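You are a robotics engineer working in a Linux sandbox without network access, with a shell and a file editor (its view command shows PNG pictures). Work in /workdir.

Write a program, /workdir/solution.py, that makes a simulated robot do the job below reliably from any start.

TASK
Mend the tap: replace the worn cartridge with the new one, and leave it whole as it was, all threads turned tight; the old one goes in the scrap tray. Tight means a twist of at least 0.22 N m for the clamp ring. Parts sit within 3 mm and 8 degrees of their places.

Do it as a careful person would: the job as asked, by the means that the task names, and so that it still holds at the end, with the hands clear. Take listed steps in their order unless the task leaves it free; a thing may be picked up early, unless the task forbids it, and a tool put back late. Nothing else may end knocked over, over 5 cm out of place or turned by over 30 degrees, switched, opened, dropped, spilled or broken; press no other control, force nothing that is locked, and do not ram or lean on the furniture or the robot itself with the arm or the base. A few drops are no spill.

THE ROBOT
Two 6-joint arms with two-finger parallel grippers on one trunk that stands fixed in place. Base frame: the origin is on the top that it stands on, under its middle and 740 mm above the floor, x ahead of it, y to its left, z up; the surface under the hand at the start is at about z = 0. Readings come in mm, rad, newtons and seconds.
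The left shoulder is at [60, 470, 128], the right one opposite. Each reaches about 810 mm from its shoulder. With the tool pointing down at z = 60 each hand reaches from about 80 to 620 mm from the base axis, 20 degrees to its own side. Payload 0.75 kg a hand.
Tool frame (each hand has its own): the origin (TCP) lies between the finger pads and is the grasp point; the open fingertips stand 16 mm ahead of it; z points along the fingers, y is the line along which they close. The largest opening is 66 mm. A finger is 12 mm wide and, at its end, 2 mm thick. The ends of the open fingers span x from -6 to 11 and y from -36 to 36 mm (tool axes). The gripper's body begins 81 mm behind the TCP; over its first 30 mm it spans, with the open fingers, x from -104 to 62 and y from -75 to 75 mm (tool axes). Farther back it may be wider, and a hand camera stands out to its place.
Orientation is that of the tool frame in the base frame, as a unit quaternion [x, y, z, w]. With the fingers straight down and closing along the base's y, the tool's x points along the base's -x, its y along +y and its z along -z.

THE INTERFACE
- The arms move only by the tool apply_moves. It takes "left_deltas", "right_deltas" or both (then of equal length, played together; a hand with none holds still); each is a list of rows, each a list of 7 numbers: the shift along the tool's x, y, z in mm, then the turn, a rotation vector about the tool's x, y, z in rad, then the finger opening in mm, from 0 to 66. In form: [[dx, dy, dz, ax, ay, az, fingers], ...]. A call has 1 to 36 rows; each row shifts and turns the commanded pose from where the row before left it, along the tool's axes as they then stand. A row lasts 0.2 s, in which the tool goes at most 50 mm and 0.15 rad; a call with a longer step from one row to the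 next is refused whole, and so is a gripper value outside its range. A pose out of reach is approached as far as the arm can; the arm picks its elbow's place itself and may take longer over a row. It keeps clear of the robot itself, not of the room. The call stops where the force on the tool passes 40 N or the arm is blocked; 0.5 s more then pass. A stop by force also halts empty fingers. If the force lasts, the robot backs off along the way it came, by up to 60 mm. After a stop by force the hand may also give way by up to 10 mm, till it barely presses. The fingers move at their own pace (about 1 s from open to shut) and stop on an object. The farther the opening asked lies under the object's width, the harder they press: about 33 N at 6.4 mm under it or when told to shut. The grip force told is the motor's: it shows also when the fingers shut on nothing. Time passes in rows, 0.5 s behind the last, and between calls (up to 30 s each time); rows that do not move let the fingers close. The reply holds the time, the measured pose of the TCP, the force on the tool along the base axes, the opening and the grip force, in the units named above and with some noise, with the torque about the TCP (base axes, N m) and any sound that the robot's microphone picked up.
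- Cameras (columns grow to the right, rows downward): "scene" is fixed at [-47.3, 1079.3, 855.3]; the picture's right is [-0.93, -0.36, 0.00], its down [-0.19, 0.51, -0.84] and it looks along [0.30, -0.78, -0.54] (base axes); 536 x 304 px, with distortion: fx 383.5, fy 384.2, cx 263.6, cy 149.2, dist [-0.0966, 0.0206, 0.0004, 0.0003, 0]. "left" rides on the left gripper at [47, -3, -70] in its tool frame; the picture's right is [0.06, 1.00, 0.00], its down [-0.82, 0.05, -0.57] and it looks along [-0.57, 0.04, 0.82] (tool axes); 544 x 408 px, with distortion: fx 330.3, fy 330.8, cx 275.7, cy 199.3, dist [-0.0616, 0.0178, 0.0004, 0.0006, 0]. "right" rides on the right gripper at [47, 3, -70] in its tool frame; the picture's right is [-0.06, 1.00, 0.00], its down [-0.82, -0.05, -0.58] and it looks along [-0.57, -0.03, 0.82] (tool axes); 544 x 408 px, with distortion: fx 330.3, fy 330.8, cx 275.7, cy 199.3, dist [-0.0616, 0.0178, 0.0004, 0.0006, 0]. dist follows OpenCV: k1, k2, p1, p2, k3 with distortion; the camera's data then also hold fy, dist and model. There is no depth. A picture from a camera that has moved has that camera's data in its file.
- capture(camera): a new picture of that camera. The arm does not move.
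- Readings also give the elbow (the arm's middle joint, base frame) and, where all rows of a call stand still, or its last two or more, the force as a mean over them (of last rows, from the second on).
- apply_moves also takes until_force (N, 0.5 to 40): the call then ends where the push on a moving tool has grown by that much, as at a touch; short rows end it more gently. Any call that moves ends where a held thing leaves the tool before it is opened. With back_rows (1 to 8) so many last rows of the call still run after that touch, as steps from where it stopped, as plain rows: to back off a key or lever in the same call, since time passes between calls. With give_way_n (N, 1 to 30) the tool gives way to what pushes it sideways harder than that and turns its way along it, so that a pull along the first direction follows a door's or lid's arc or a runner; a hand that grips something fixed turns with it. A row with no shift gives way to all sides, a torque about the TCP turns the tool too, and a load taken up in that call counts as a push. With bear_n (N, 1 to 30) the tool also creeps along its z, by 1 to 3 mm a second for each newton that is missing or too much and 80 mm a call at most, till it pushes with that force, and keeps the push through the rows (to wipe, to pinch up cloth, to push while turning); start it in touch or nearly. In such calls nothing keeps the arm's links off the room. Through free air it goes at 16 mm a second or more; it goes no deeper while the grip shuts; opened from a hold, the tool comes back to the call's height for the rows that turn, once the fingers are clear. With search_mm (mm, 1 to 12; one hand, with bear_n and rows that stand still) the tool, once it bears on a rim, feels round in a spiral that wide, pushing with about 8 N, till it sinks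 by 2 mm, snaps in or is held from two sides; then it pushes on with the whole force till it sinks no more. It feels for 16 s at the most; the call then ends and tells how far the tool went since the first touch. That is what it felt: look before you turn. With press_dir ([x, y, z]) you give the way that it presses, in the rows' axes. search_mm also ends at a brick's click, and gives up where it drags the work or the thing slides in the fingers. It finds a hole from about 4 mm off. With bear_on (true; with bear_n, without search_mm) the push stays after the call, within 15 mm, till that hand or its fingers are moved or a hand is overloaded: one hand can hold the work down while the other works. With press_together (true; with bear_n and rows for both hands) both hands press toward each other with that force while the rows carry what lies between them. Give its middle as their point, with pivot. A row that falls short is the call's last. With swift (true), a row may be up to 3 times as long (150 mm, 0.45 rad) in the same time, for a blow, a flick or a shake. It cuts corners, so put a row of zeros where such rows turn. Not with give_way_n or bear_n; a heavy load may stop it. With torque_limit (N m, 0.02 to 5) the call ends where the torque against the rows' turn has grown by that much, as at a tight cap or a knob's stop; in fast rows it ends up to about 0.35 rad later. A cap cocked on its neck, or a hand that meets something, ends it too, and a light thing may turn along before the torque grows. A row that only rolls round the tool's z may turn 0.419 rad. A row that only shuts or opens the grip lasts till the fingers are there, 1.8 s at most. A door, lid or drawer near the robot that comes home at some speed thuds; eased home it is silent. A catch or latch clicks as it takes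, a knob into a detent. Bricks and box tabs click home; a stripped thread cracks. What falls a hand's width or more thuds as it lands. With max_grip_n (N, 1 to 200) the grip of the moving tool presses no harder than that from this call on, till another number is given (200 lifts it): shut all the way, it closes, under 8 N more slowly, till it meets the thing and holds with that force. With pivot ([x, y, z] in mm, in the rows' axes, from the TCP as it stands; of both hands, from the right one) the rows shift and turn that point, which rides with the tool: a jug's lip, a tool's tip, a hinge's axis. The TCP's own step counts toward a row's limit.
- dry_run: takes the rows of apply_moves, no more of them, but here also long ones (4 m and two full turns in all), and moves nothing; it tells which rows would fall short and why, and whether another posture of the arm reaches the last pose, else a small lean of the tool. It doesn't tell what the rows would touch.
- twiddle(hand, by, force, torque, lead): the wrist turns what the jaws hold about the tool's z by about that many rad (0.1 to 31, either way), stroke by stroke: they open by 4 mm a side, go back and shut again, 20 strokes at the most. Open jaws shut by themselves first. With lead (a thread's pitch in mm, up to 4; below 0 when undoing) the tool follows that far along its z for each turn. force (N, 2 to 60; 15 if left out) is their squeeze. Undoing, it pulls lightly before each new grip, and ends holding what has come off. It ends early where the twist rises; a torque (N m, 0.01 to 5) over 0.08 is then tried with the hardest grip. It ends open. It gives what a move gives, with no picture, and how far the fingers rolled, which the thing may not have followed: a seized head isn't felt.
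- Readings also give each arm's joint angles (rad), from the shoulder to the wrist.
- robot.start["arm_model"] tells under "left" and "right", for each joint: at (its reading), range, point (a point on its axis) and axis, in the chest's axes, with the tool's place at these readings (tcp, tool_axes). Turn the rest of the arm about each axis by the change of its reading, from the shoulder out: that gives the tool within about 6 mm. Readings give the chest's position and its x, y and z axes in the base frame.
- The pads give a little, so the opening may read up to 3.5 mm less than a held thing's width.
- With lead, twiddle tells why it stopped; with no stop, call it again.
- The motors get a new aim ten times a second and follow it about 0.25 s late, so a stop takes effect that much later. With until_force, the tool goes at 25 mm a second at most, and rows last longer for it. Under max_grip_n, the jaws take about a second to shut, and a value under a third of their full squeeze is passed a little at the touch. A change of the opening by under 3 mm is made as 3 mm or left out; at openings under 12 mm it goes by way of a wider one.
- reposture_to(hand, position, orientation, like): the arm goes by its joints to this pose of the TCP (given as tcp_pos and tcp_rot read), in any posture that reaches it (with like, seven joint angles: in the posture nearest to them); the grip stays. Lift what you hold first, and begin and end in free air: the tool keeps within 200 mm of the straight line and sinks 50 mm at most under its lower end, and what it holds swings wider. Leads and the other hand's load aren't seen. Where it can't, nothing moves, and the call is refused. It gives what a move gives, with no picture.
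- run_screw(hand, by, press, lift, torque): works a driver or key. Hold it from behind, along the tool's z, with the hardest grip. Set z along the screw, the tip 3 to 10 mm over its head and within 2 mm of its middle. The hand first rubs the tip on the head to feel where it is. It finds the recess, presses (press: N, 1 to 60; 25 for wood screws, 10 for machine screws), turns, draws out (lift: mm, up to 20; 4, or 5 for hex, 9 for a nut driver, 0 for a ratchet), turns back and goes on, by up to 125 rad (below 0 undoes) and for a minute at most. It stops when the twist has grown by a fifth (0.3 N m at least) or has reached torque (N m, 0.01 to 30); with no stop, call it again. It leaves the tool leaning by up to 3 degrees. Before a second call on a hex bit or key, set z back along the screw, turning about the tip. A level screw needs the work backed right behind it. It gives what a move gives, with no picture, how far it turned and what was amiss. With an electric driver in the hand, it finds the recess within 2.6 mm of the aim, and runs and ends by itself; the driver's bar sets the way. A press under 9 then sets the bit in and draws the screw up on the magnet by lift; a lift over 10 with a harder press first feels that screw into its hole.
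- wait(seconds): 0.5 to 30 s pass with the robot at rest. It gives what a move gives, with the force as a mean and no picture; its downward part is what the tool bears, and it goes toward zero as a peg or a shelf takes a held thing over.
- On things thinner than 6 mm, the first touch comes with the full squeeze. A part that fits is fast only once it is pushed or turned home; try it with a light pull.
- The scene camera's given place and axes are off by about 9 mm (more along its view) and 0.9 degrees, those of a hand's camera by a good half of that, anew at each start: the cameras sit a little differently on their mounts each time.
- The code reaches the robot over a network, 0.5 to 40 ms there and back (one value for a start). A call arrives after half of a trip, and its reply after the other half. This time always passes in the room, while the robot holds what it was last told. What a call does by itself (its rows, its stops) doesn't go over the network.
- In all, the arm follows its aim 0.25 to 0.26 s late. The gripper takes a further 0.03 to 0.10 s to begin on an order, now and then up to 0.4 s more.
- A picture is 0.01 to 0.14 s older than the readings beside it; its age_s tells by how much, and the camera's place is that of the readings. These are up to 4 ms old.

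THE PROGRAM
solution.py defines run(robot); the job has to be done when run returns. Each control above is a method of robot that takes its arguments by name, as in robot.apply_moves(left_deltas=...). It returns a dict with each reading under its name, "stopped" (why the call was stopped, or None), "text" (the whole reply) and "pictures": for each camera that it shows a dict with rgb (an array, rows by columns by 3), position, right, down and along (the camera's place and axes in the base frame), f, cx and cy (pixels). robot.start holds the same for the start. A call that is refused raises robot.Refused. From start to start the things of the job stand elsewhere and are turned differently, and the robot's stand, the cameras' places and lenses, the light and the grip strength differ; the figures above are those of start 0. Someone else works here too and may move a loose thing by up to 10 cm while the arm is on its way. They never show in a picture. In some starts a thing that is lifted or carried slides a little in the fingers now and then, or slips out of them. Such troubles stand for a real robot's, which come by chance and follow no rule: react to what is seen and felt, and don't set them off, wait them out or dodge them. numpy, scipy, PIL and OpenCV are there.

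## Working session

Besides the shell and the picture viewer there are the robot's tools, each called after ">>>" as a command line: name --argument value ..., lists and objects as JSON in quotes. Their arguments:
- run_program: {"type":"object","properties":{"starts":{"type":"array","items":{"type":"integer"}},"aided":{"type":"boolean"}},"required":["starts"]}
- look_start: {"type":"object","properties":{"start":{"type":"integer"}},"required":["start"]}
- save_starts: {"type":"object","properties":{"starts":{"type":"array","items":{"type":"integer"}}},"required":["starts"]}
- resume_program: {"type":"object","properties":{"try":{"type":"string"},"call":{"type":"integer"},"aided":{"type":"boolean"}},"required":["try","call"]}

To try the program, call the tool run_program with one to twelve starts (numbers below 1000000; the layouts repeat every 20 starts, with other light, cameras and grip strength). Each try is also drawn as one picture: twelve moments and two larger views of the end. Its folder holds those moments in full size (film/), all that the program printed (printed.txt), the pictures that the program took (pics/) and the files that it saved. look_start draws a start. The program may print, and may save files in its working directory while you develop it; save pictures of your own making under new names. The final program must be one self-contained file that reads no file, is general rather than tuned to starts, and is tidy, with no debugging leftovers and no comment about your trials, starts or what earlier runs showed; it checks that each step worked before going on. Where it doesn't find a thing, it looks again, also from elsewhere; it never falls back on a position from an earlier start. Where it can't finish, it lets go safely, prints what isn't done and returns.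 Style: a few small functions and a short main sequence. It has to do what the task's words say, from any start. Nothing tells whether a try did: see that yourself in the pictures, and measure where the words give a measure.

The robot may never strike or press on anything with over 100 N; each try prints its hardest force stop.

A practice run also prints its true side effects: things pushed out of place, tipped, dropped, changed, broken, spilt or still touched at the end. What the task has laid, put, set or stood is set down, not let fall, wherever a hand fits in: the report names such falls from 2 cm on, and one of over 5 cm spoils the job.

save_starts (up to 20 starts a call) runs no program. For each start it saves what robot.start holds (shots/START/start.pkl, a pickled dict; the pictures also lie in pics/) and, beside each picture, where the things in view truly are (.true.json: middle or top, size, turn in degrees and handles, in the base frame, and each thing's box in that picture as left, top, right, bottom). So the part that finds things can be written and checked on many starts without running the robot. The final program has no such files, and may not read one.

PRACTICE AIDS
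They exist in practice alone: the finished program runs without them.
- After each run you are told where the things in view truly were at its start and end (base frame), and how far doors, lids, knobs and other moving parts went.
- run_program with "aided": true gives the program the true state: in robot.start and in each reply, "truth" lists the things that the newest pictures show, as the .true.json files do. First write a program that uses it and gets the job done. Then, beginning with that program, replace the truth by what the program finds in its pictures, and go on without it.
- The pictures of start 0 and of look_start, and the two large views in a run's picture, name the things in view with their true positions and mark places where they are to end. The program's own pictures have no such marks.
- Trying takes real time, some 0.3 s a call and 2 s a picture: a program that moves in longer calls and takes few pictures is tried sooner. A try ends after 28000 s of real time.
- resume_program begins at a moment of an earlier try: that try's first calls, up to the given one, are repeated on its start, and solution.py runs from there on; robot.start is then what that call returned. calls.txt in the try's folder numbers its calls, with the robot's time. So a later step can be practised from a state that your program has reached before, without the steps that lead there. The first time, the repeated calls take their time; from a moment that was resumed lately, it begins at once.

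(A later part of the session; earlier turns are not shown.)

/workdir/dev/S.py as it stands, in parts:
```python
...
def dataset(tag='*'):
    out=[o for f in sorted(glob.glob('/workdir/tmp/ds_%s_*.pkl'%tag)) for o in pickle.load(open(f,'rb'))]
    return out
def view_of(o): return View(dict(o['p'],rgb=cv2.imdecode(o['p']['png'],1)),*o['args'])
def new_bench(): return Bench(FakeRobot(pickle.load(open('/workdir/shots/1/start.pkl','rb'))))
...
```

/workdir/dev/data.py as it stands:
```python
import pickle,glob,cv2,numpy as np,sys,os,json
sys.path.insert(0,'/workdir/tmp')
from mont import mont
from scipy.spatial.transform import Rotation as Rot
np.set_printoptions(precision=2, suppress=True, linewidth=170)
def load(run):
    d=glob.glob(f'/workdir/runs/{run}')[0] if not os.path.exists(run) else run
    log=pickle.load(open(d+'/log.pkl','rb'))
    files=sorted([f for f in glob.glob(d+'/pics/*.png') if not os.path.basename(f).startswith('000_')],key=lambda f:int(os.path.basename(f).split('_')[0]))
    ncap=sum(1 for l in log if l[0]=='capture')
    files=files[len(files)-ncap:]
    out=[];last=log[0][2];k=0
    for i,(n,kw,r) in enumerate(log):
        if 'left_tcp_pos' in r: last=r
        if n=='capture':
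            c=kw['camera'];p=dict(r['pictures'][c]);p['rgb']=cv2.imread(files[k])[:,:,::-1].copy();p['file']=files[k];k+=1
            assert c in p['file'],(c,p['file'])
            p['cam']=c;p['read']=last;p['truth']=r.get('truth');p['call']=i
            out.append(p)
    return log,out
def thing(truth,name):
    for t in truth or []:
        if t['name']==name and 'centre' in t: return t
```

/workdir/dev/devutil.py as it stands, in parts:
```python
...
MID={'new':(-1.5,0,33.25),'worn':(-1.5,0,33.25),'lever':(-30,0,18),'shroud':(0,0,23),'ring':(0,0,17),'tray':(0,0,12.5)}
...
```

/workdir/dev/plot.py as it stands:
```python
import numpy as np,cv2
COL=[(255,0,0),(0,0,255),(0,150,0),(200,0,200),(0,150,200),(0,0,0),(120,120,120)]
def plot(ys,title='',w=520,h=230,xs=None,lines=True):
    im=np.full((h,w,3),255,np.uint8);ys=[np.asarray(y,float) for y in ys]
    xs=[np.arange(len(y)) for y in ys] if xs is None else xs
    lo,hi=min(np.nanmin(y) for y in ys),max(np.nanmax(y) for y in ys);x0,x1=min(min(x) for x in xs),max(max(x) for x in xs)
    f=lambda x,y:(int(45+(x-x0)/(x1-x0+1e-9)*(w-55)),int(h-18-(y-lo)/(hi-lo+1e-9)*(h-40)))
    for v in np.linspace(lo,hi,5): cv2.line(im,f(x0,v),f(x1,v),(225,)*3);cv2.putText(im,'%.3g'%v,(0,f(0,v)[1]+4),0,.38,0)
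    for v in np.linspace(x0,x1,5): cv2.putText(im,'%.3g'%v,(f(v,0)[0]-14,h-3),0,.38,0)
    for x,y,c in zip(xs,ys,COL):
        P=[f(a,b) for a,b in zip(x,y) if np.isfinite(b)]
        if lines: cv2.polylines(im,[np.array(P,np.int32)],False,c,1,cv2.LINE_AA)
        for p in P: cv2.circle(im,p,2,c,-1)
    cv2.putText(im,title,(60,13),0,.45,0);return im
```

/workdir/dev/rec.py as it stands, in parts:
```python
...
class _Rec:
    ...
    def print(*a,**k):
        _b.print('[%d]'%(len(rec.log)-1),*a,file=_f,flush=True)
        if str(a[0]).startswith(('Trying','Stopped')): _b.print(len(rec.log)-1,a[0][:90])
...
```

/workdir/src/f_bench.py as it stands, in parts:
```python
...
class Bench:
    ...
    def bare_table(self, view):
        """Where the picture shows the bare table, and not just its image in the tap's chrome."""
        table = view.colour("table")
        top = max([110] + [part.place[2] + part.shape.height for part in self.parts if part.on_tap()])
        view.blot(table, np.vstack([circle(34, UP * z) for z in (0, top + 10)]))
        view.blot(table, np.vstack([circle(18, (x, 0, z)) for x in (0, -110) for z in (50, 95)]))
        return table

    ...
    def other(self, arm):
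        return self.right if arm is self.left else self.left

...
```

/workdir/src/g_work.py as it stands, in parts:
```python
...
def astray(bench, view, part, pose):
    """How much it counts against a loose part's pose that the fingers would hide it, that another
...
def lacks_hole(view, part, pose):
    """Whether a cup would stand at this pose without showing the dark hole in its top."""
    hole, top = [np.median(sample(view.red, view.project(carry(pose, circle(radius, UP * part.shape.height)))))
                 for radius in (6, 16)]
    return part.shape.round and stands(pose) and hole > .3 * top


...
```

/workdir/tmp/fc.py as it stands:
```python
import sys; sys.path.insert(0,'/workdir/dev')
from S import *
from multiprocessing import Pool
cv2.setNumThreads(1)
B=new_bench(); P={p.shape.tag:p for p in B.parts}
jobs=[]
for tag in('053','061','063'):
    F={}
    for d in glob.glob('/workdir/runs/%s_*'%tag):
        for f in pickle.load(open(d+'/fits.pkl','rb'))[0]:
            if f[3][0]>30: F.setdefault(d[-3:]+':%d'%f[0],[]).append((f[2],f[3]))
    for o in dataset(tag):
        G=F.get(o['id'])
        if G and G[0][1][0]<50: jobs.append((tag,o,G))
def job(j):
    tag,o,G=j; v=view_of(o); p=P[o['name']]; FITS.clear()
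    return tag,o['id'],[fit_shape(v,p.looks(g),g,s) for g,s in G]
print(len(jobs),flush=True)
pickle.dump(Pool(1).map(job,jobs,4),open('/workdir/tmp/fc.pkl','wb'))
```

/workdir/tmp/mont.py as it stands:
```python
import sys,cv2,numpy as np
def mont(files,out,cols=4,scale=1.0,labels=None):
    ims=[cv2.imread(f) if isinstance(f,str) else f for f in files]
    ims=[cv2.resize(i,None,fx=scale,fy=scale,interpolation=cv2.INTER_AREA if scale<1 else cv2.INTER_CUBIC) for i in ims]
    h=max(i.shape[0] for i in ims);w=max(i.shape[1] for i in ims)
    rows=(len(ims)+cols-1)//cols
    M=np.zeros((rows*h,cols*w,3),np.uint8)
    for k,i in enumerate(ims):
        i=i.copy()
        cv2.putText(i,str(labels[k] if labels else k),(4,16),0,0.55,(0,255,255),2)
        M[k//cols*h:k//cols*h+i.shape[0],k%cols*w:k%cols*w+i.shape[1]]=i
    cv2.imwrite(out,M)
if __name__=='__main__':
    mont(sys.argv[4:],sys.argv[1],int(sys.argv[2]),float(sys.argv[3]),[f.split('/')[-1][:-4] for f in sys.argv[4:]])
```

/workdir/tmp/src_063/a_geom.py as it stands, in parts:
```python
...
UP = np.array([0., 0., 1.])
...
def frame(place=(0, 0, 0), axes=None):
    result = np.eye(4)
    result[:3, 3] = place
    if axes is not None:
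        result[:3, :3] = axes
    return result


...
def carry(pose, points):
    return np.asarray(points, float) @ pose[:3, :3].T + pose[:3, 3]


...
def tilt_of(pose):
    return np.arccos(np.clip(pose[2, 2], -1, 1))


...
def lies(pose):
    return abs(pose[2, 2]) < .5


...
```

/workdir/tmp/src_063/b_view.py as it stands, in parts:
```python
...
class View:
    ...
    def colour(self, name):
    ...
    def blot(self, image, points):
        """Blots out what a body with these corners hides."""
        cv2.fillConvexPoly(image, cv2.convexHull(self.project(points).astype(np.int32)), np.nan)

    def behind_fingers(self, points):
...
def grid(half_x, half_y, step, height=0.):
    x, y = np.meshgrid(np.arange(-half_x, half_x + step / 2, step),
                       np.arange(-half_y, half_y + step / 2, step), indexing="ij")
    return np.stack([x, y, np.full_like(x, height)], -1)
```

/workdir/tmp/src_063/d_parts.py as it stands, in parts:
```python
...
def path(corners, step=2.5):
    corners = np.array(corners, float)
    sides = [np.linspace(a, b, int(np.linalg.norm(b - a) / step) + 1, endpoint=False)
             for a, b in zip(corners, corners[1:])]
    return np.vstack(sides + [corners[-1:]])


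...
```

>>> run_program --starts '[20100,21201,22302,23403,24504,25605,26706,27807,28908,30009,31110,32211]'

```text
start 20100: the program ran to its end; ended at 759 s after 464 calls; force stops 0; side effects: none; picture: runs/064_start20100/film.png
truly, at the start (base frame, mm): new cartridge middle [324.0, -30.0, 33.0], turned 45.0 degrees; tap lever middle [320.0, 100.0, 157.0], turned -90.0 degrees; chrome shroud middle [350.0, 100.0, 115.0], turned -90.0 degrees; scrap tray top [197.0, -61.0, 4.0], turned -176.0 degrees; leaflet middle [562.0, 222.0, 133.0], turned -95.0 degrees; scrap tray middle [197.0, -61.0, 13.0], turned -176.0 degrees
truly, at the end (base frame, mm): tap lever middle [320.0, 101.0, 157.0], turned -91.0 degrees; chrome shroud middle [350.0, 100.0, 115.0], turned -92.0 degrees; worn cartridge middle [199.0, -66.0, 37.0], turned -90.0 degrees; scrap tray top [197.0, -61.0, 4.0], turned -176.0 degrees; scrap tray middle [197.0, -61.0, 13.0], turned -176.0 degrees; leaflet middle [562.0, 222.0, 133.0], turned -95.0 degrees
The tap is mended.

start 21201: the program ran to its end; ended at 743 s after 456 calls; force stops 0; side effects: none; picture: runs/064_start21201/film.png
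truly, at the start (base frame, mm): new cartridge middle [292.0, -30.0, 33.0], turned 141.0 degrees; tap lever middle [270.0, 100.0, 157.0], turned -90.0 degrees; chrome shroud middle [300.0, 100.0, 115.0], turned -90.0 degrees; scrap tray top [145.0, -19.0, 4.0], turned -69.0 degrees; scrap tray middle [145.0, -19.0, 13.0], turned -69.0 degrees; leaflet middle [630.0, 228.0, 133.0], turned -93.0 degrees
truly, at the end (base frame, mm): tap lever middle [270.0, 100.0, 157.0], turned -90.0 degrees; chrome shroud middle [300.0, 100.0, 115.0], turned -91.0 degrees; worn cartridge middle [145.0, -19.0, 37.0], turned -91.0 degrees; scrap tray top [145.0, -19.0, 4.0], turned -69.0 degrees; scrap tray middle [145.0, -19.0, 13.0], turned -69.0 degrees
Trying again: the ring is slipping from the fingers.
Trying again: the ring does not show on the tap.
The tap is mended.

start 22302: the program ran to its end; ended at 760 s after 489 calls; force stops 0; side effects: none; picture: runs/064_start22302/film.png
truly, at the start (base frame, mm): new cartridge middle [171.0, -132.0, 33.0], turned 35.0 degrees; tap lever middle [170.0, 0.0, 157.0], turned -90.0 degrees; chrome shroud middle [200.0, 0.0, 115.0], turned -90.0 degrees; scrap tray top [117.0, -246.0, 4.0], turned 43.0 degrees; leaflet middle [474.0, 275.0, 133.0], turned -77.0 degrees; scrap tray middle [117.0, -246.0, 13.0], turned 43.0 degrees
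truly, at the end (base frame, mm): tap lever middle [170.0, 0.0, 158.0], turned -89.0 degrees; chrome shroud middle [200.0, 0.0, 115.0], turned -90.0 degrees; worn cartridge middle [117.0, -247.0, 37.0], turned -93.0 degrees; scrap tray top [117.0, -246.0, 4.0], turned 43.0 degrees; scrap tray middle [117.0, -246.0, 13.0], turned 43.0 degrees; leaflet middle [474.0, 275.0, 133.0], turned -77.0 degrees
Trying again: the worn cartridge is slipping from the fingers.
The tap is mended.

start 23403: the program ran to its end; ended at 740 s after 464 calls; force stops 0; side effects: none; picture: runs/064_start23403/film.png
truly, at the start (base frame, mm): new cartridge middle [306.0, -58.0, 33.0], turned 61.0 degrees; tap lever middle [320.0, 100.0, 157.0], turned -90.0 degrees; chrome shroud middle [350.0, 100.0, 115.0], turned -90.0 degrees; leaflet middle [567.0, 270.0, 133.0], turned -79.0 degrees; scrap tray middle [186.0, -111.0, 13.0], turned 44.0 degrees
truly, at the end (base frame, mm): tap lever middle [320.0, 100.0, 157.0], turned -90.0 degrees; chrome shroud middle [350.0, 100.0, 115.0], turned -91.0 degrees; worn cartridge middle [181.0, -111.0, 37.0], turned -91.0 degrees; scrap tray top [186.0, -111.0, 4.0], turned 44.0 degrees; scrap tray middle [186.0, -111.0, 13.0], turned 44.0 degrees; leaflet middle [567.0, 270.0, 133.0], turned -79.0 degrees
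The tap is mended.

start 24504: the program ran to its end; ended at 815 s after 511 calls; force stops 0; side effects: none; picture: runs/064_start24504/film.png
truly, at the start (base frame, mm): new cartridge middle [386.0, -22.0, 33.0], turned -117.0 degrees; tap lever middle [170.0, 100.0, 157.0], turned -90.0 degrees; chrome shroud middle [200.0, 100.0, 115.0], turned -90.0 degrees; scrap tray top [179.0, -80.0, 4.0], turned 32.0 degrees; leaflet middle [408.0, 370.0, 133.0], turned -99.0 degrees; scrap tray middle [179.0, -80.0, 13.0], turned 32.0 degrees
truly, at the end (base frame, mm): tap lever middle [170.0, 100.0, 157.0], turned -89.0 degrees; chrome shroud middle [200.0, 100.0, 115.0], turned -89.0 degrees; worn cartridge middle [180.0, -83.0, 37.0], turned -89.0 degrees; scrap tray top [179.0, -80.0, 4.0], turned 32.0 degrees; leaflet middle [408.0, 370.0, 133.0], turned -99.0 degrees; scrap tray middle [179.0, -80.0, 13.0], turned 32.0 degrees
The tap is mended.

start 25605: the program ran to its end; ended at 701 s after 422 calls; force stops 0; side effects: none; picture: runs/064_start25605/film.png
truly, at the start (base frame, mm): new cartridge middle [224.0, 34.0, 33.0], turned -104.0 degrees; tap lever middle [320.0, 100.0, 157.0], turned -90.0 degrees; chrome shroud middle [350.0, 100.0, 115.0], turned -90.0 degrees; scrap tray top [322.0, -135.0, 4.0], turned 174.0 degrees; scrap tray middle [322.0, -135.0, 13.0], turned 174.0 degrees; leaflet middle [604.0, 371.0, 133.0], turned -96.0 degrees
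truly, at the end (base frame, mm): tap lever middle [320.0, 100.0, 157.0], turned -90.0 degrees; chrome shroud middle [350.0, 100.0, 115.0], turned -90.0 degrees; worn cartridge middle [319.0, -136.0, 37.0], turned -89.0 degrees; scrap tray top [322.0, -135.0, 4.0], turned 174.0 degrees; scrap tray middle [322.0, -135.0, 13.0], turned 174.0 degrees
The tap is mended.

start 26706: the program ran to its end; ended at 740 s after 441 calls; force stops 0; side effects: none; picture: runs/064_start26706/film.png
truly, at the start (base frame, mm): new cartridge middle [121.0, -149.0, 33.0], turned 149.0 degrees; tap lever middle [270.0, 100.0, 157.0], turned -90.0 degrees; chrome shroud middle [300.0, 100.0, 115.0], turned -90.0 degrees; scrap tray top [253.0, -135.0, 4.0], turned 100.0 degrees; scrap tray middle [253.0, -135.0, 13.0], turned 100.0 degrees; leaflet middle [596.0, 342.0, 133.0], turned -77.0 degrees
truly, at the end (base frame, mm): tap lever middle [270.0, 101.0, 157.0], turned -91.0 degrees; chrome shroud middle [300.0, 100.0, 115.0], turned -90.0 degrees; worn cartridge middle [254.0, -140.0, 37.0], turned -89.0 degrees; scrap tray top [253.0, -135.0, 4.0], turned 100.0 degrees; scrap tray middle [253.0, -135.0, 13.0], turned 100.0 degrees; leaflet middle [596.0, 342.0, 133.0], turned -77.0 degrees
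The tap is mended.

start 27807: the program ran to its end; ended at 738 s after 446 calls; force stops 0; side effects: none; picture: runs/064_start27807/film.png
truly, at the start (base frame, mm): new cartridge middle [218.0, -82.0, 33.0], turned -178.0 degrees; tap lever middle [220.0, 100.0, 157.0], turned -90.0 degrees; chrome shroud middle [250.0, 100.0, 115.0], turned -90.0 degrees; scrap tray top [257.0, -230.0, 4.0], turned -122.0 degrees; scrap tray middle [257.0, -230.0, 13.0], turned -122.0 degrees; leaflet middle [486.0, 223.0, 133.0], turned -109.0 degrees
truly, at the end (base frame, mm): tap lever middle [220.0, 100.0, 157.0], turned -89.0 degrees; chrome shroud middle [250.0, 100.0, 115.0], turned -90.0 degrees; worn cartridge middle [256.0, -232.0, 37.0], turned -120.0 degrees; scrap tray top [257.0, -230.0, 4.0], turned -122.0 degrees; scrap tray middle [257.0, -230.0, 13.0], turned -122.0 degrees; leaflet middle [486.0, 223.0, 133.0], turned -109.0 degrees
Trying again: the new cartridge is slipping from the fingers.
The tap is mended.

start 28908: the program ran to its end; ended at 782 s after 493 calls; force stops 0; side effects: none; picture: runs/064_start28908/film.png
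truly, at the start (base frame, mm): new cartridge middle [285.0, -36.0, 33.0], turned 162.0 degrees; tap lever middle [220.0, 100.0, 157.0], turned -90.0 degrees; chrome shroud middle [250.0, 100.0, 115.0], turned -90.0 degrees; scrap tray top [137.0, -86.0, 4.0], turned 25.0 degrees; scrap tray middle [137.0, -86.0, 13.0], turned 25.0 degrees; leaflet middle [479.0, 394.0, 133.0], turned -82.0 degrees
truly, at the end (base frame, mm): tap lever middle [220.0, 100.0, 157.0], turned -90.0 degrees; chrome shroud middle [250.0, 100.0, 115.0], turned -92.0 degrees; worn cartridge middle [139.0, -90.0, 37.0], turned -89.0 degrees; scrap tray top [137.0, -86.0, 4.0], turned 25.0 degrees; scrap tray middle [137.0, -86.0, 13.0], turned 25.0 degrees; leaflet middle [479.0, 394.0, 133.0], turned -82.0 degrees
Trying again: the worn cartridge is slipping from the fingers.
The tap is mended.

start 30009: the program ran to its end; ended at 732 s after 433 calls; force stops 0; side effects: none; picture: runs/064_start30009/film.png
truly, at the start (base frame, mm): new cartridge middle [172.0, -9.0, 33.0], turned 156.0 degrees; tap lever middle [320.0, 100.0, 157.0], turned -90.0 degrees; chrome shroud middle [350.0, 100.0, 115.0], turned -90.0 degrees; scrap tray top [293.0, -173.0, 4.0], turned 176.0 degrees; scrap tray middle [293.0, -173.0, 13.0], turned 176.0 degrees
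truly, at the end (base frame, mm): tap lever middle [320.0, 100.0, 157.0], turned -90.0 degrees; chrome shroud middle [350.0, 100.0, 115.0], turned -90.0 degrees; worn cartridge middle [292.0, -174.0, 37.0], turned -90.0 degrees; scrap tray top [293.0, -173.0, 4.0], turned 176.0 degrees; scrap tray middle [293.0, -173.0, 13.0], turned 176.0 degrees
Trying again: the lever is no longer where it was.
The tap is mended.

start 31110: the program ran to its end; ended at 688 s after 425 calls; force stops 0; side effects: none; picture: runs/064_start31110/film.png
truly, at the start (base frame, mm): new cartridge middle [245.0, -16.0, 33.0], turned -164.0 degrees; tap lever middle [220.0, 100.0, 157.0], turned -90.0 degrees; chrome shroud middle [250.0, 100.0, 115.0], turned -90.0 degrees; scrap tray top [156.0, -208.0, 4.0], turned -62.0 degrees; scrap tray middle [156.0, -208.0, 13.0], turned -62.0 degrees; leaflet middle [547.0, 250.0, 133.0], turned -94.0 degrees
truly, at the end (base frame, mm): tap lever middle [220.0, 101.0, 157.0], turned -91.0 degrees; chrome shroud middle [250.0, 100.0, 115.0], turned -91.0 degrees; worn cartridge middle [158.0, -208.0, 37.0], turned -89.0 degrees; scrap tray top [156.0, -208.0, 4.0], turned -62.0 degrees; scrap tray middle [156.0, -208.0, 13.0], turned -62.0 degrees; leaflet middle [547.0, 250.0, 133.0], turned -94.0 degrees
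The tap is mended.

start 32211: the program ran to its end; ended at 733 s after 474 calls; force stops 0; side effects: none; picture: runs/064_start32211/film.png
truly, at the start (base frame, mm): new cartridge middle [207.0, -163.0, 33.0], turned 180.0 degrees; tap lever middle [170.0, 0.0, 157.0], turned -90.0 degrees; chrome shroud middle [200.0, 0.0, 115.0], turned -90.0 degrees; scrap tray top [39.0, -234.0, 4.0], turned 12.0 degrees; leaflet middle [390.0, 172.0, 133.0], turned -86.0 degrees; scrap tray middle [39.0, -234.0, 13.0], turned 12.0 degrees
truly, at the end (base frame, mm): tap lever middle [170.0, 0.0, 157.0], turned -90.0 degrees; chrome shroud middle [200.0, 0.0, 115.0], turned -90.0 degrees; worn cartridge middle [42.0, -239.0, 37.0], turned -59.0 degrees; scrap tray top [39.0, -234.0, 4.0], turned 12.0 degrees; leaflet middle [390.0, 172.0, 133.0], turned -86.0 degrees; scrap tray middle [39.0, -234.0, 13.0], turned 12.0 degrees
The tap is mended.
```

View /workdir/runs/064_start21201/film.png

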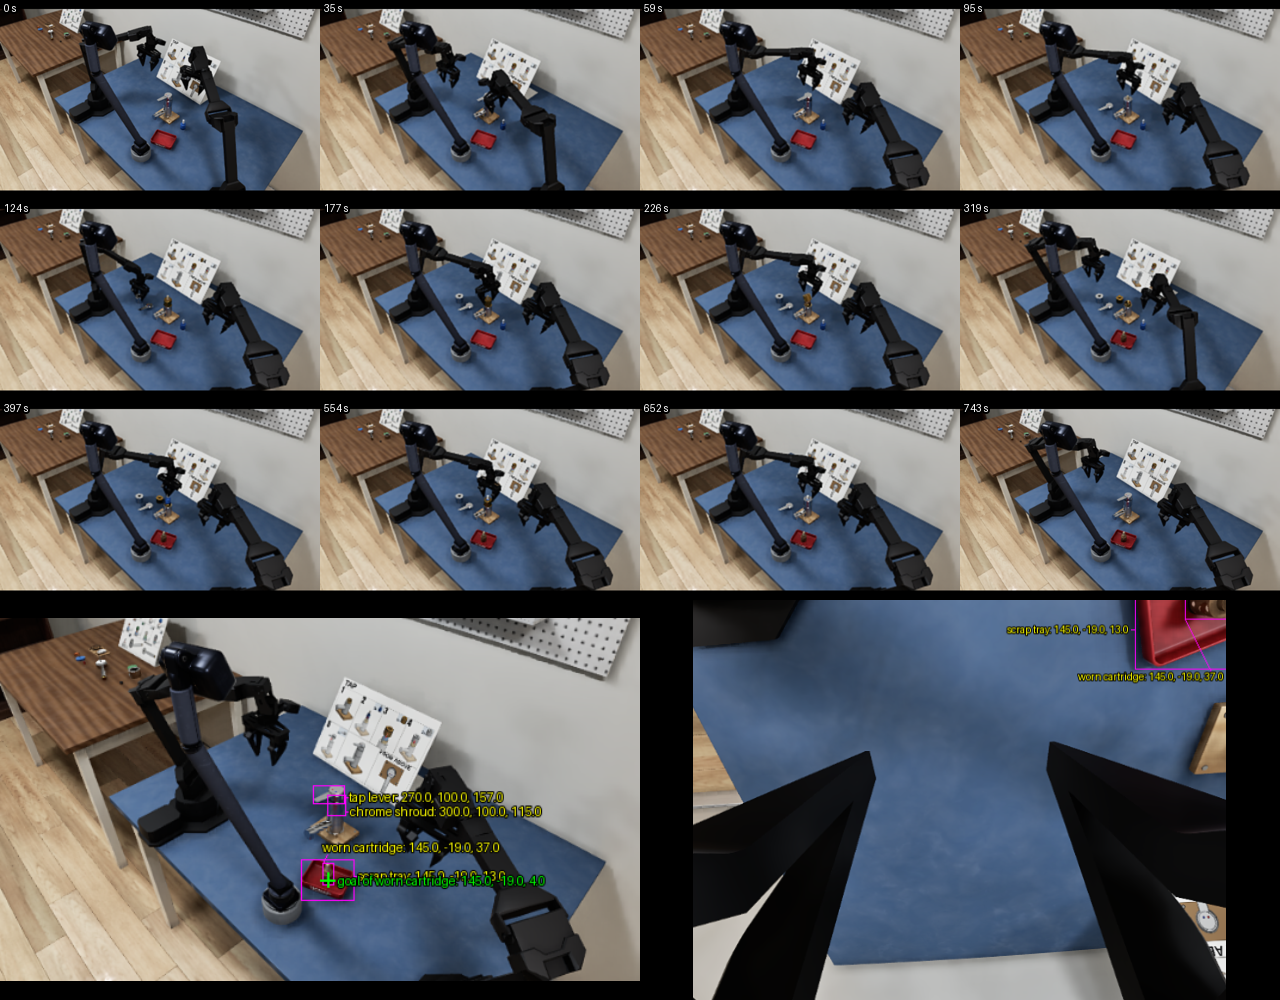

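```bash
cd /workdir; cp solution.py tmp/solution_064.py; cp -r src tmp/src_064; cat tmp/fc.out; ls -la tmp/fc.pkl; ls runs/064_start21201; cat tmp/mq.py; sed -n 1,5p runs/064_start21201/calls.txt | cut -c1-250
```

```text
291
calls.txt
film
film.png
pics
printed.txt
solution.py
import sys,glob,os,cv2
sys.path.insert(0,'/workdir/tmp')
from mont import mont
# mq.py cols scale run first last   (runs without log.pkl)
d='/workdir/runs/'+sys.argv[3]
calls=[int(l.split()[0]) for l in open(d+'/calls.txt') if l.strip().endswith('capture')]
files=sorted([f for f in glob.glob(d+'/pics/*.png') if not os.path.basename(f).startswith('000_')],key=lambda f:int(os.path.basename(f).split('_')[0]))
assert len(files)==len(calls),(len(files),len(calls))
sel=[(c,f) for c,f in zip(calls,files) if int(sys.argv[4])<=c<=int(sys.argv[5])]
mont([cv2.imread(f) for c,f in sel],'/workdir/tmp/a.png',int(sys.argv[1]),float(sys.argv[2]),[str(c) for c,f in sel])
print(len(sel))
1 1.8 s apply_moves
2 1.9 s capture
3 3.7 s apply_moves
4 3.7 s capture
5 3.8 s capturels: cannot access 'tmp/fc.pkl': No such file or directory
```

```bash
cd /workdir && awk '$2>205 && $2<300 && $4=="capture"' runs/064_start21201/calls.txt | tr '\n' ';'; python3 tmp/mq.py 4 .55 064_start21201 118 170
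```

```text
143 209.6 s capture;145 211.2 s capture;155 224.9 s capture;158 227.9 s capture;160 231.0 s capture;164 235.2 s capture;168 240.3 s capture;172 246.6 s capture;174 248.6 s capture;179 255.3 s capture;181 257.6 s capture;187 263.4 s capture;194 274.4 s capture;200 283.5 s capture;202 285.1 s capture;204 287.3 s capture;206 288.7 s capture;208 292.5 s capture;211 297.4 s capture;213 299.4 s capture;7
```

```bash
cd /workdir && python3 tmp/mq.py 4 .6 064_start21201 143 190
```

```text
12
```

View /workdir/tmp/a.png

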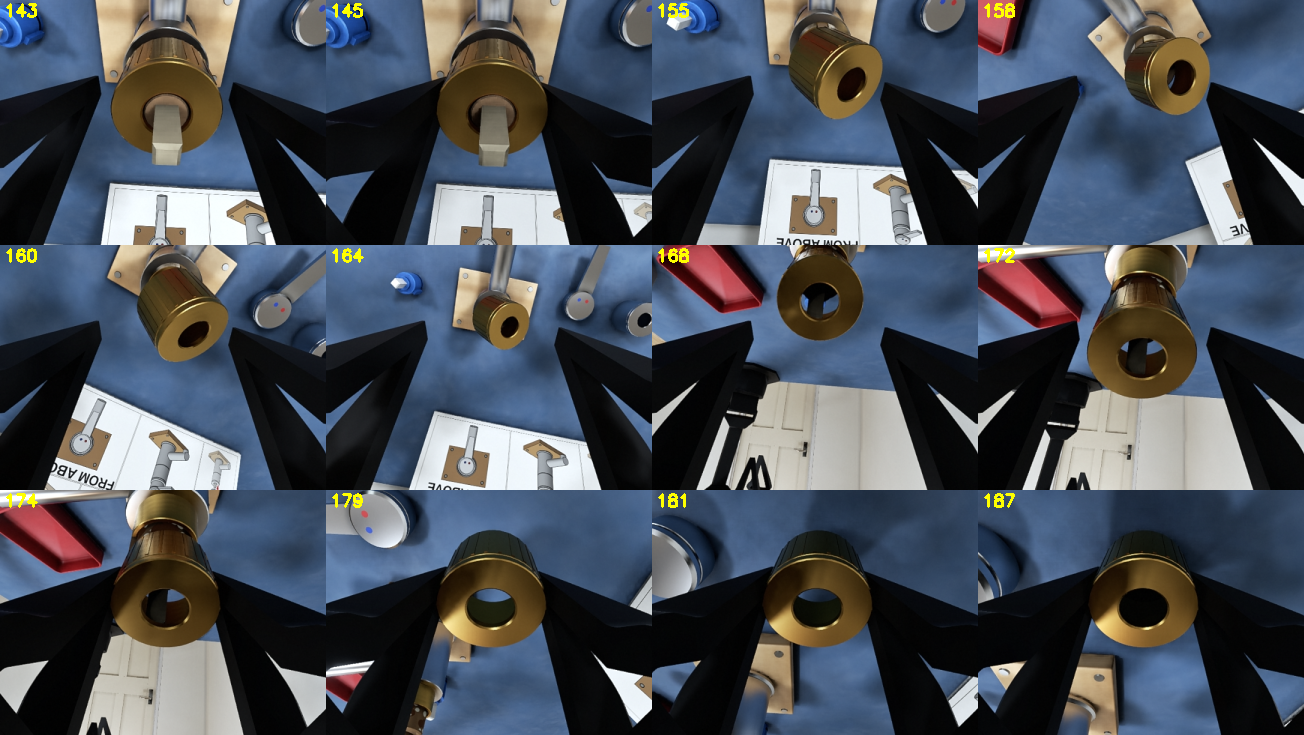

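>>> run_program --starts '[33312,34413,35514,36615,37716,38817,39918,41019,42121,43224,44328,45431]'

```text
start 33312: the program ran to its end; ended at 744 s after 462 calls; force stops 0; side effects: none; picture: runs/065_start33312/film.png
truly, at the start (base frame, mm): new cartridge middle [72.0, 73.0, 33.0], turned -47.0 degrees; tap lever middle [270.0, 100.0, 157.0], turned -90.0 degrees; chrome shroud middle [300.0, 100.0, 115.0], turned -90.0 degrees; scrap tray top [166.0, -187.0, 4.0], turned -70.0 degrees; leaflet middle [466.0, 373.0, 133.0], turned -82.0 degrees; scrap tray middle [166.0, -187.0, 13.0], turned -70.0 degrees
truly, at the end (base frame, mm): tap lever middle [270.0, 99.0, 157.0], turned -90.0 degrees; chrome shroud middle [300.0, 100.0, 115.0], turned -90.0 degrees; worn cartridge middle [167.0, -186.0, 37.0], turned -90.0 degrees; scrap tray top [166.0, -186.0, 4.0], turned -70.0 degrees; scrap tray middle [166.0, -186.0, 13.0], turned -70.0 degrees; leaflet middle [466.0, 373.0, 133.0], turned -82.0 degrees
The tap is mended.

start 34413: the program ran to its end; ended at 726 s after 457 calls; force stops 0; side effects: none; picture: runs/065_start34413/film.png
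truly, at the start (base frame, mm): new cartridge middle [275.0, 117.0, 33.0], turned 7.0 degrees; tap lever middle [270.0, 0.0, 157.0], turned -90.0 degrees; chrome shroud middle [300.0, 0.0, 115.0], turned -90.0 degrees; scrap tray top [193.0, -197.0, 4.0], turned -51.0 degrees; scrap tray middle [193.0, -197.0, 13.0], turned -51.0 degrees; leaflet middle [547.0, 147.0, 133.0], turned -97.0 degrees
truly, at the end (base frame, mm): tap lever middle [270.0, 0.0, 157.0], turned -90.0 degrees; chrome shroud middle [300.0, 0.0, 115.0], turned -90.0 degrees; worn cartridge middle [192.0, -197.0, 37.0], turned -90.0 degrees; scrap tray top [193.0, -197.0, 4.0], turned -51.0 degrees; scrap tray middle [193.0, -197.0, 13.0], turned -51.0 degrees; leaflet middle [547.0, 147.0, 133.0], turned -97.0 degrees
The tap is mended.

start 35514: the program ran to its end; ended at 734 s after 452 calls; force stops 0; side effects: none; picture: runs/065_start35514/film.png
truly, at the start (base frame, mm): new cartridge middle [137.0, -153.0, 33.0], turned 92.0 degrees; tap lever middle [220.0, 100.0, 157.0], turned -90.0 degrees; chrome shroud middle [250.0, 100.0, 115.0], turned -90.0 degrees; scrap tray top [272.0, -130.0, 4.0], turned -54.0 degrees; leaflet middle [390.0, 371.0, 133.0], turned -73.0 degrees; scrap tray middle [272.0, -130.0, 13.0], turned -54.0 degrees
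truly, at the end (base frame, mm): tap lever middle [220.0, 100.0, 157.0], turned -90.0 degrees; chrome shroud middle [250.0, 100.0, 115.0], turned -90.0 degrees; worn cartridge middle [272.0, -131.0, 37.0], turned -90.0 degrees; scrap tray top [272.0, -130.0, 4.0], turned -54.0 degrees; leaflet middle [390.0, 371.0, 133.0], turned -73.0 degrees; scrap tray middle [272.0, -130.0, 13.0], turned -54.0 degrees
Trying again: the ring is no longer where it was.
The tap is mended.

start 36615: the program ran to its end; ended at 829 s after 485 calls; force stops 0; side effects: none; picture: runs/065_start36615/film.png
truly, at the start (base frame, mm): new cartridge middle [245.0, -54.0, 33.0], turned -175.0 degrees; tap lever middle [220.0, 100.0, 157.0], turned -90.0 degrees; chrome shroud middle [250.0, 100.0, 115.0], turned -90.0 degrees; scrap tray top [89.0, -135.0, 4.0], turned -100.0 degrees; leaflet middle [448.0, 249.0, 133.0], turned -91.0 degrees; scrap tray middle [89.0, -135.0, 13.0], turned -100.0 degrees
truly, at the end (base frame, mm): tap lever middle [220.0, 100.0, 157.0], turned -90.0 degrees; chrome shroud middle [250.0, 100.0, 115.0], turned -90.0 degrees; worn cartridge middle [89.0, -139.0, 37.0], turned -60.0 degrees; scrap tray top [89.0, -135.0, 4.0], turned -100.0 degrees; leaflet middle [448.0, 249.0, 133.0], turned -91.0 degrees; scrap tray middle [89.0, -135.0, 13.0], turned -100.0 degrees
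Trying again: the lever is slipping from the fingers.
The tap is mended.

start 37716: the program ran to its end; ended at 726 s after 447 calls; force stops 0; side effects: none; picture: runs/065_start37716/film.png
truly, at the start (base frame, mm): new cartridge middle [153.0, -130.0, 33.0], turned -9.0 degrees; tap lever middle [320.0, 100.0, 157.0], turned -90.0 degrees; chrome shroud middle [350.0, 100.0, 115.0], turned -90.0 degrees; scrap tray top [297.0, -129.0, 4.0], turned -146.0 degrees; scrap tray middle [297.0, -129.0, 13.0], turned -146.0 degrees; leaflet middle [527.0, 296.0, 133.0], turned -93.0 degrees
truly, at the end (base frame, mm): tap lever middle [320.0, 100.0, 157.0], turned -89.0 degrees; chrome shroud middle [350.0, 100.0, 115.0], turned -90.0 degrees; worn cartridge middle [297.0, -128.0, 37.0], turned -89.0 degrees; scrap tray top [297.0, -129.0, 4.0], turned -146.0 degrees; scrap tray middle [297.0, -129.0, 13.0], turned -146.0 degrees; leaflet middle [527.0, 296.0, 133.0], turned -93.0 degrees
The tap is mended.

start 38817: the program ran to its end; ended at 787 s after 502 calls; force stops 0; side effects: none; picture: runs/065_start38817/film.png
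truly, at the start (base frame, mm): new cartridge middle [140.0, -182.0, 33.0], turned -96.0 degrees; tap lever middle [220.0, 50.0, 157.0], turned -90.0 degrees; chrome shroud middle [250.0, 50.0, 115.0], turned -90.0 degrees; scrap tray top [292.0, -161.0, 4.0], turned -64.0 degrees; scrap tray middle [292.0, -161.0, 13.0], turned -64.0 degrees; leaflet middle [528.0, 250.0, 133.0], turned -105.0 degrees
truly, at the end (base frame, mm): tap lever middle [220.0, 51.0, 157.0], turned -91.0 degrees; chrome shroud middle [250.0, 50.0, 115.0], turned -90.0 degrees; worn cartridge middle [288.0, -162.0, 37.0], turned -90.0 degrees; scrap tray top [292.0, -161.0, 4.0], turned -64.0 degrees; scrap tray middle [292.0, -161.0, 13.0], turned -64.0 degrees; leaflet middle [528.0, 250.0, 133.0], turned -105.0 degrees
Trying again: the ring is slipping from the fingers.
The tap is mended.

start 39918: the program ran to its end; ended at 687 s after 426 calls; force stops 0; side effects: none; picture: runs/065_start39918/film.png
truly, at the start (base frame, mm): new cartridge middle [251.0, -19.0, 33.0], turned -36.0 degrees; tap lever middle [220.0, 100.0, 157.0], turned -90.0 degrees; chrome shroud middle [250.0, 100.0, 115.0], turned -90.0 degrees; scrap tray top [186.0, -130.0, 4.0], turned -59.0 degrees; scrap tray middle [186.0, -130.0, 13.0], turned -59.0 degrees; leaflet middle [470.0, 373.0, 133.0], turned -77.0 degrees
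truly, at the end (base frame, mm): tap lever middle [220.0, 100.0, 157.0], turned -91.0 degrees; chrome shroud middle [250.0, 100.0, 115.0], turned -90.0 degrees; worn cartridge middle [185.0, -133.0, 37.0], turned -89.0 degrees; scrap tray top [186.0, -130.0, 4.0], turned -59.0 degrees; scrap tray middle [186.0, -130.0, 13.0], turned -59.0 degrees; leaflet middle [470.0, 373.0, 133.0], turned -77.0 degrees
The tap is mended.

start 41019: the program ran to its end; ended at 827 s after 479 calls; force stops 0; side effects: none; picture: runs/065_start41019/film.png
truly, at the start (base frame, mm): new cartridge middle [293.0, -78.0, 33.0], turned 125.0 degrees; tap lever middle [270.0, 100.0, 157.0], turned -90.0 degrees; chrome shroud middle [300.0, 100.0, 115.0], turned -90.0 degrees; scrap tray top [143.0, -126.0, 4.0], turned -53.0 degrees; scrap tray middle [143.0, -126.0, 13.0], turned -53.0 degrees; leaflet middle [565.0, 325.0, 133.0], turned -86.0 degrees
truly, at the end (base frame, mm): tap lever middle [270.0, 100.0, 157.0], turned -90.0 degrees; chrome shroud middle [300.0, 100.0, 115.0], turned -91.0 degrees; worn cartridge middle [146.0, -133.0, 37.0], turned -91.0 degrees; scrap tray top [143.0, -126.0, 4.0], turned -53.0 degrees; scrap tray middle [143.0, -126.0, 13.0], turned -53.0 degrees; leaflet middle [565.0, 325.0, 133.0], turned -86.0 degrees
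Trying again: the lever is no longer where it was.
The tap is mended.

start 42121: the program ran to its end; ended at 679 s after 419 calls; force stops 0; side effects: none; picture: runs/065_start42121/film.png
truly, at the start (base frame, mm): new cartridge middle [292.0, -30.0, 33.0], turned 141.0 degrees; tap lever middle [270.0, 100.0, 157.0], turned -90.0 degrees; chrome shroud middle [300.0, 100.0, 115.0], turned -90.0 degrees; scrap tray top [145.0, -19.0, 4.0], turned -69.0 degrees; scrap tray middle [145.0, -19.0, 13.0], turned -69.0 degrees; leaflet middle [630.0, 228.0, 133.0], turned -93.0 degrees
truly, at the end (base frame, mm): tap lever middle [270.0, 100.0, 157.0], turned -90.0 degrees; chrome shroud middle [300.0, 100.0, 115.0], turned -91.0 degrees; worn cartridge middle [145.0, -17.0, 37.0], turned -121.0 degrees; scrap tray top [145.0, -19.0, 4.0], turned -69.0 degrees; scrap tray middle [145.0, -19.0, 13.0], turned -69.0 degrees
The tap is mended.

start 43224: the program ran to its end; ended at 730 s after 460 calls; force stops 0; side effects: none; picture: runs/065_start43224/film.png
truly, at the start (base frame, mm): new cartridge middle [386.0, -22.0, 33.0], turned -117.0 degrees; tap lever middle [170.0, 100.0, 157.0], turned -90.0 degrees; chrome shroud middle [200.0, 100.0, 115.0], turned -90.0 degrees; scrap tray top [179.0, -80.0, 4.0], turned 32.0 degrees; leaflet middle [408.0, 370.0, 133.0], turned -99.0 degrees; scrap tray middle [179.0, -80.0, 13.0], turned 32.0 degrees
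truly, at the end (base frame, mm): tap lever middle [170.0, 100.0, 157.0], turned -90.0 degrees; chrome shroud middle [200.0, 100.0, 115.0], turned -89.0 degrees; worn cartridge middle [183.0, -83.0, 37.0], turned -91.0 degrees; scrap tray top [179.0, -80.0, 4.0], turned 32.0 degrees; leaflet middle [408.0, 370.0, 133.0], turned -99.0 degrees; scrap tray middle [179.0, -80.0, 13.0], turned 32.0 degrees
The tap is mended.

start 44328: the program ran to its end; ended at 783 s after 482 calls; force stops 0; side effects: none; picture: runs/065_start44328/film.png
truly, at the start (base frame, mm): new cartridge middle [285.0, -36.0, 33.0], turned 162.0 degrees; tap lever middle [220.0, 100.0, 157.0], turned -90.0 degrees; chrome shroud middle [250.0, 100.0, 115.0], turned -90.0 degrees; scrap tray top [137.0, -86.0, 4.0], turned 25.0 degrees; scrap tray middle [137.0, -86.0, 13.0], turned 25.0 degrees; leaflet middle [480.0, 394.0, 133.0], turned -82.0 degrees
truly, at the end (base frame, mm): tap lever middle [220.0, 100.0, 157.0], turned -90.0 degrees; chrome shroud middle [250.0, 100.0, 115.0], turned 83.0 degrees; worn cartridge middle [137.0, -87.0, 37.0], turned -89.0 degrees; scrap tray top [137.0, -86.0, 4.0], turned 25.0 degrees; scrap tray middle [137.0, -86.0, 13.0], turned 25.0 degrees; leaflet middle [480.0, 394.0, 133.0], turned -82.0 degrees
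Trying again: the shroud is no longer where it was.
The tap is mended.

start 45431: the program ran to its end; ended at 833 s after 522 calls; force stops 0; side effects: none; picture: runs/065_start45431/film.png
truly, at the start (base frame, mm): new cartridge middle [207.0, -163.0, 33.0], turned 180.0 degrees; tap lever middle [170.0, 0.0, 157.0], turned -90.0 degrees; chrome shroud middle [200.0, 0.0, 115.0], turned -90.0 degrees; scrap tray top [39.0, -234.0, 4.0], turned 12.0 degrees; leaflet middle [391.0, 172.0, 133.0], turned -86.0 degrees; scrap tray middle [39.0, -234.0, 13.0], turned 12.0 degrees
truly, at the end (base frame, mm): tap lever middle [170.0, 0.0, 157.0], turned -91.0 degrees; chrome shroud middle [200.0, 0.0, 115.0], turned -90.0 degrees; worn cartridge middle [43.0, -238.0, 37.0], turned -61.0 degrees; scrap tray top [39.0, -234.0, 4.0], turned 12.0 degrees; leaflet middle [391.0, 172.0, 133.0], turned -86.0 degrees; scrap tray middle [39.0, -234.0, 13.0], turned 12.0 degrees
The tap is mended.
```

```bash
cd /workdir; ls -la tmp/fc.pkl; ps aux | grep fc.py | head -3; ls tmp/*.py; python3 - <<'EOF'
import sys; sys.path.insert(0,'/workdir/dev')
import pickle
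D=pickle.load(open('/workdir/tmp/ds_063_0.pkl','rb'))
o=D[0]
print({k:(type(v).__name__ if k in('p','args') else v) for k,v in o.items()})
print(o['p'].keys())
print(o['p'].get('truth'))
EOF
```

```text
agent     6429  0.0  0.0   4320  2676 ?        S    00:04   0:00 grep fc.py
tmp/c177.py
tmp/c177b.py
tmp/cast.py
tmp/cast2.py
tmp/cast3.py
tmp/e.py
tmp/e1.py
tmp/e2.py
tmp/e3.py
tmp/e30.py
tmp/e31.py
tmp/e32.py
tmp/e33.py
tmp/e34.py
tmp/e35.py
tmp/e36.py
tmp/e37.py
tmp/e38.py
tmp/e39.py
tmp/e4.py
tmp/e40.py
tmp/e41.py
tmp/e42.py
tmp/e43.py
tmp/e44.py
tmp/e45.py
tmp/e46.py
tmp/e47.py
tmp/e5.py
tmp/e53.py
tmp/e54.py
tmp/e55.py
tmp/e56.py
tmp/e57.py
tmp/e6.py
tmp/e64.py
tmp/e7.py
tmp/e90.py
tmp/e91.py
tmp/e92.py
tmp/e93.py
tmp/e94.py
tmp/e95.py
tmp/ed.py
tmp/fc.py
tmp/fz.py
tmp/lc.py
tmp/leaf.py
tmp/lf.py
tmp/lg.py
tmp/lv.py
tmp/lv2.py
tmp/lv3.py
tmp/marg.py
tmp/mont.py
tmp/mp.py
tmp/mq.py
tmp/pics.py
tmp/short.py
tmp/solution_042.py
tmp/solution_052.py
tmp/solution_064.py
tmp/sp.py
tmp/ss.py
tmp/stat.py
tmp/sw.py
tmp/t1.py
tmp/t10.py
tmp/t11.py
tmp/t12.py
tmp/t13.py
tmp/t14.py
tmp/t15.py
tmp/t2.py
tmp/t20.py
tmp/t21.py
tmp/t22.py
tmp/t23.py
tmp/t24.py
tmp/t25.py
tmp/t3.py
tmp/t4.py
tmp/t5.py
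tmp/t6.py
tmp/t7.py
tmp/t8.py
tmp/t9.py
tmp/tp.py
tmp/ud0.py
tmp/ud1.py
tmp/ud2.py
tmp/ud3.py
{'id': '202:45', 'p': 'dict', 'args': 'tuple', 'th': {'new': (array([ -29., -132.,   33.]), 0, False), 'lever': (array([-30.,   0., 157.]), 2, False), 'shroud': (array([  0.,   0., 115.]), 0, False)}, 'name': 'new', 'reach': 15}
dict_keys(['f', 'fy', 'cx', 'cy', 'dist', 'png'])
Nonels: cannot access 'tmp/fc.pkl': No such file or directory
```

```bash
cd /workdir && cat > tmp/fe.py <<'EOF'
import sys; sys.path.insert(0,'/workdir/dev')
from S import *
cv2.setNumThreads(1)
FC={(t,i):f for t,i,f in pickle.load(open('/workdir/tmp/fc.pkl','rb'))}
B=new_bench(); P={p.shape.tag:p for p in B.parts}
def astray2(bench, view, part, pose):
    body, hull = np.zeros_like(view.red), carry(pose, part.shape.hull)
    view.blot(body, hull)
    ground, others = bench.bare_table(view) + view.colour("red"), [other for other in bench.parts if other is not part]
    for corners in [np.vstack([grid(45,60,30.,z).reshape(-1,3) for z in (0,14.)])] + [carry(other.pose, other.shape.hull) for other in others]:
        view.blot(ground, corners)
    around = cv2.dilate(np.uint8(np.isnan(body)), np.ones((15, 15))) > np.isnan(body)
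    strange = ground[around & (view.rgb.max(-1) > 45)] == 0
    known = np.isnan(ground[np.isnan(body)])
    taken = any(np.linalg.norm(other.middle - hull.mean(0)) < 25 for other in others)
    return view.behind_fingers(hull).mean(), taken, strange.sum()/(strange.size+1), known.sum()/(known.size+1)
out=[]
for tag in('053','061','063'):
    last={}
    for o in dataset(tag):
        run=o['id'][:3]; last.setdefault(run,{}).update(o['th'])
        F=FC.get((tag,o['id']))
        if not F: continue
        v=view_of(o); p=P[o['name']]
        for n,q in P.items():
            q.pose=frame(last[run][n][0]-np.array(MID[n])) if n in last[run] else frame(UP*q.seat)
        t=o['th'].get(o['name'])
        rows=[]
        for pose,s in F:
            err=np.linalg.norm(carry(pose,MID[o['name']])-t[0]) if t else 999
            te=abs(np.degrees(tilt_of(pose))-t[1]) if t else 999
            rows.append((s,astray(B,v,p,pose),*astray2(B,v,p,pose),lacks_hole(v,p,pose),lies(pose),err,te))
        out.append((tag,o['id'],o['name'],p.found,t,np.array(rows,float)))
pickle.dump(out,open('/workdir/tmp/fe.pkl','wb'))
EOF
for i in $(seq 56); do [ -f tmp/fc.pkl ] && break; sleep 10; done; ls -la tmp/fc.pkl
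```

```text
-rw-r--r-- 1 agent agent 611847 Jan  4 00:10 tmp/fc.pkl
```

```bash
cd /workdir && diff -q solution.py tmp/solution_064.py; time timeout 560 python3 tmp/fe.py; ls -la tmp/fe.pkl
```

```text
-rw-r--r-- 1 agent agent 299718 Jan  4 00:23 tmp/fe.pkl
real	1m35.778s
user	1m35.551s
sys	0m0.284s
```

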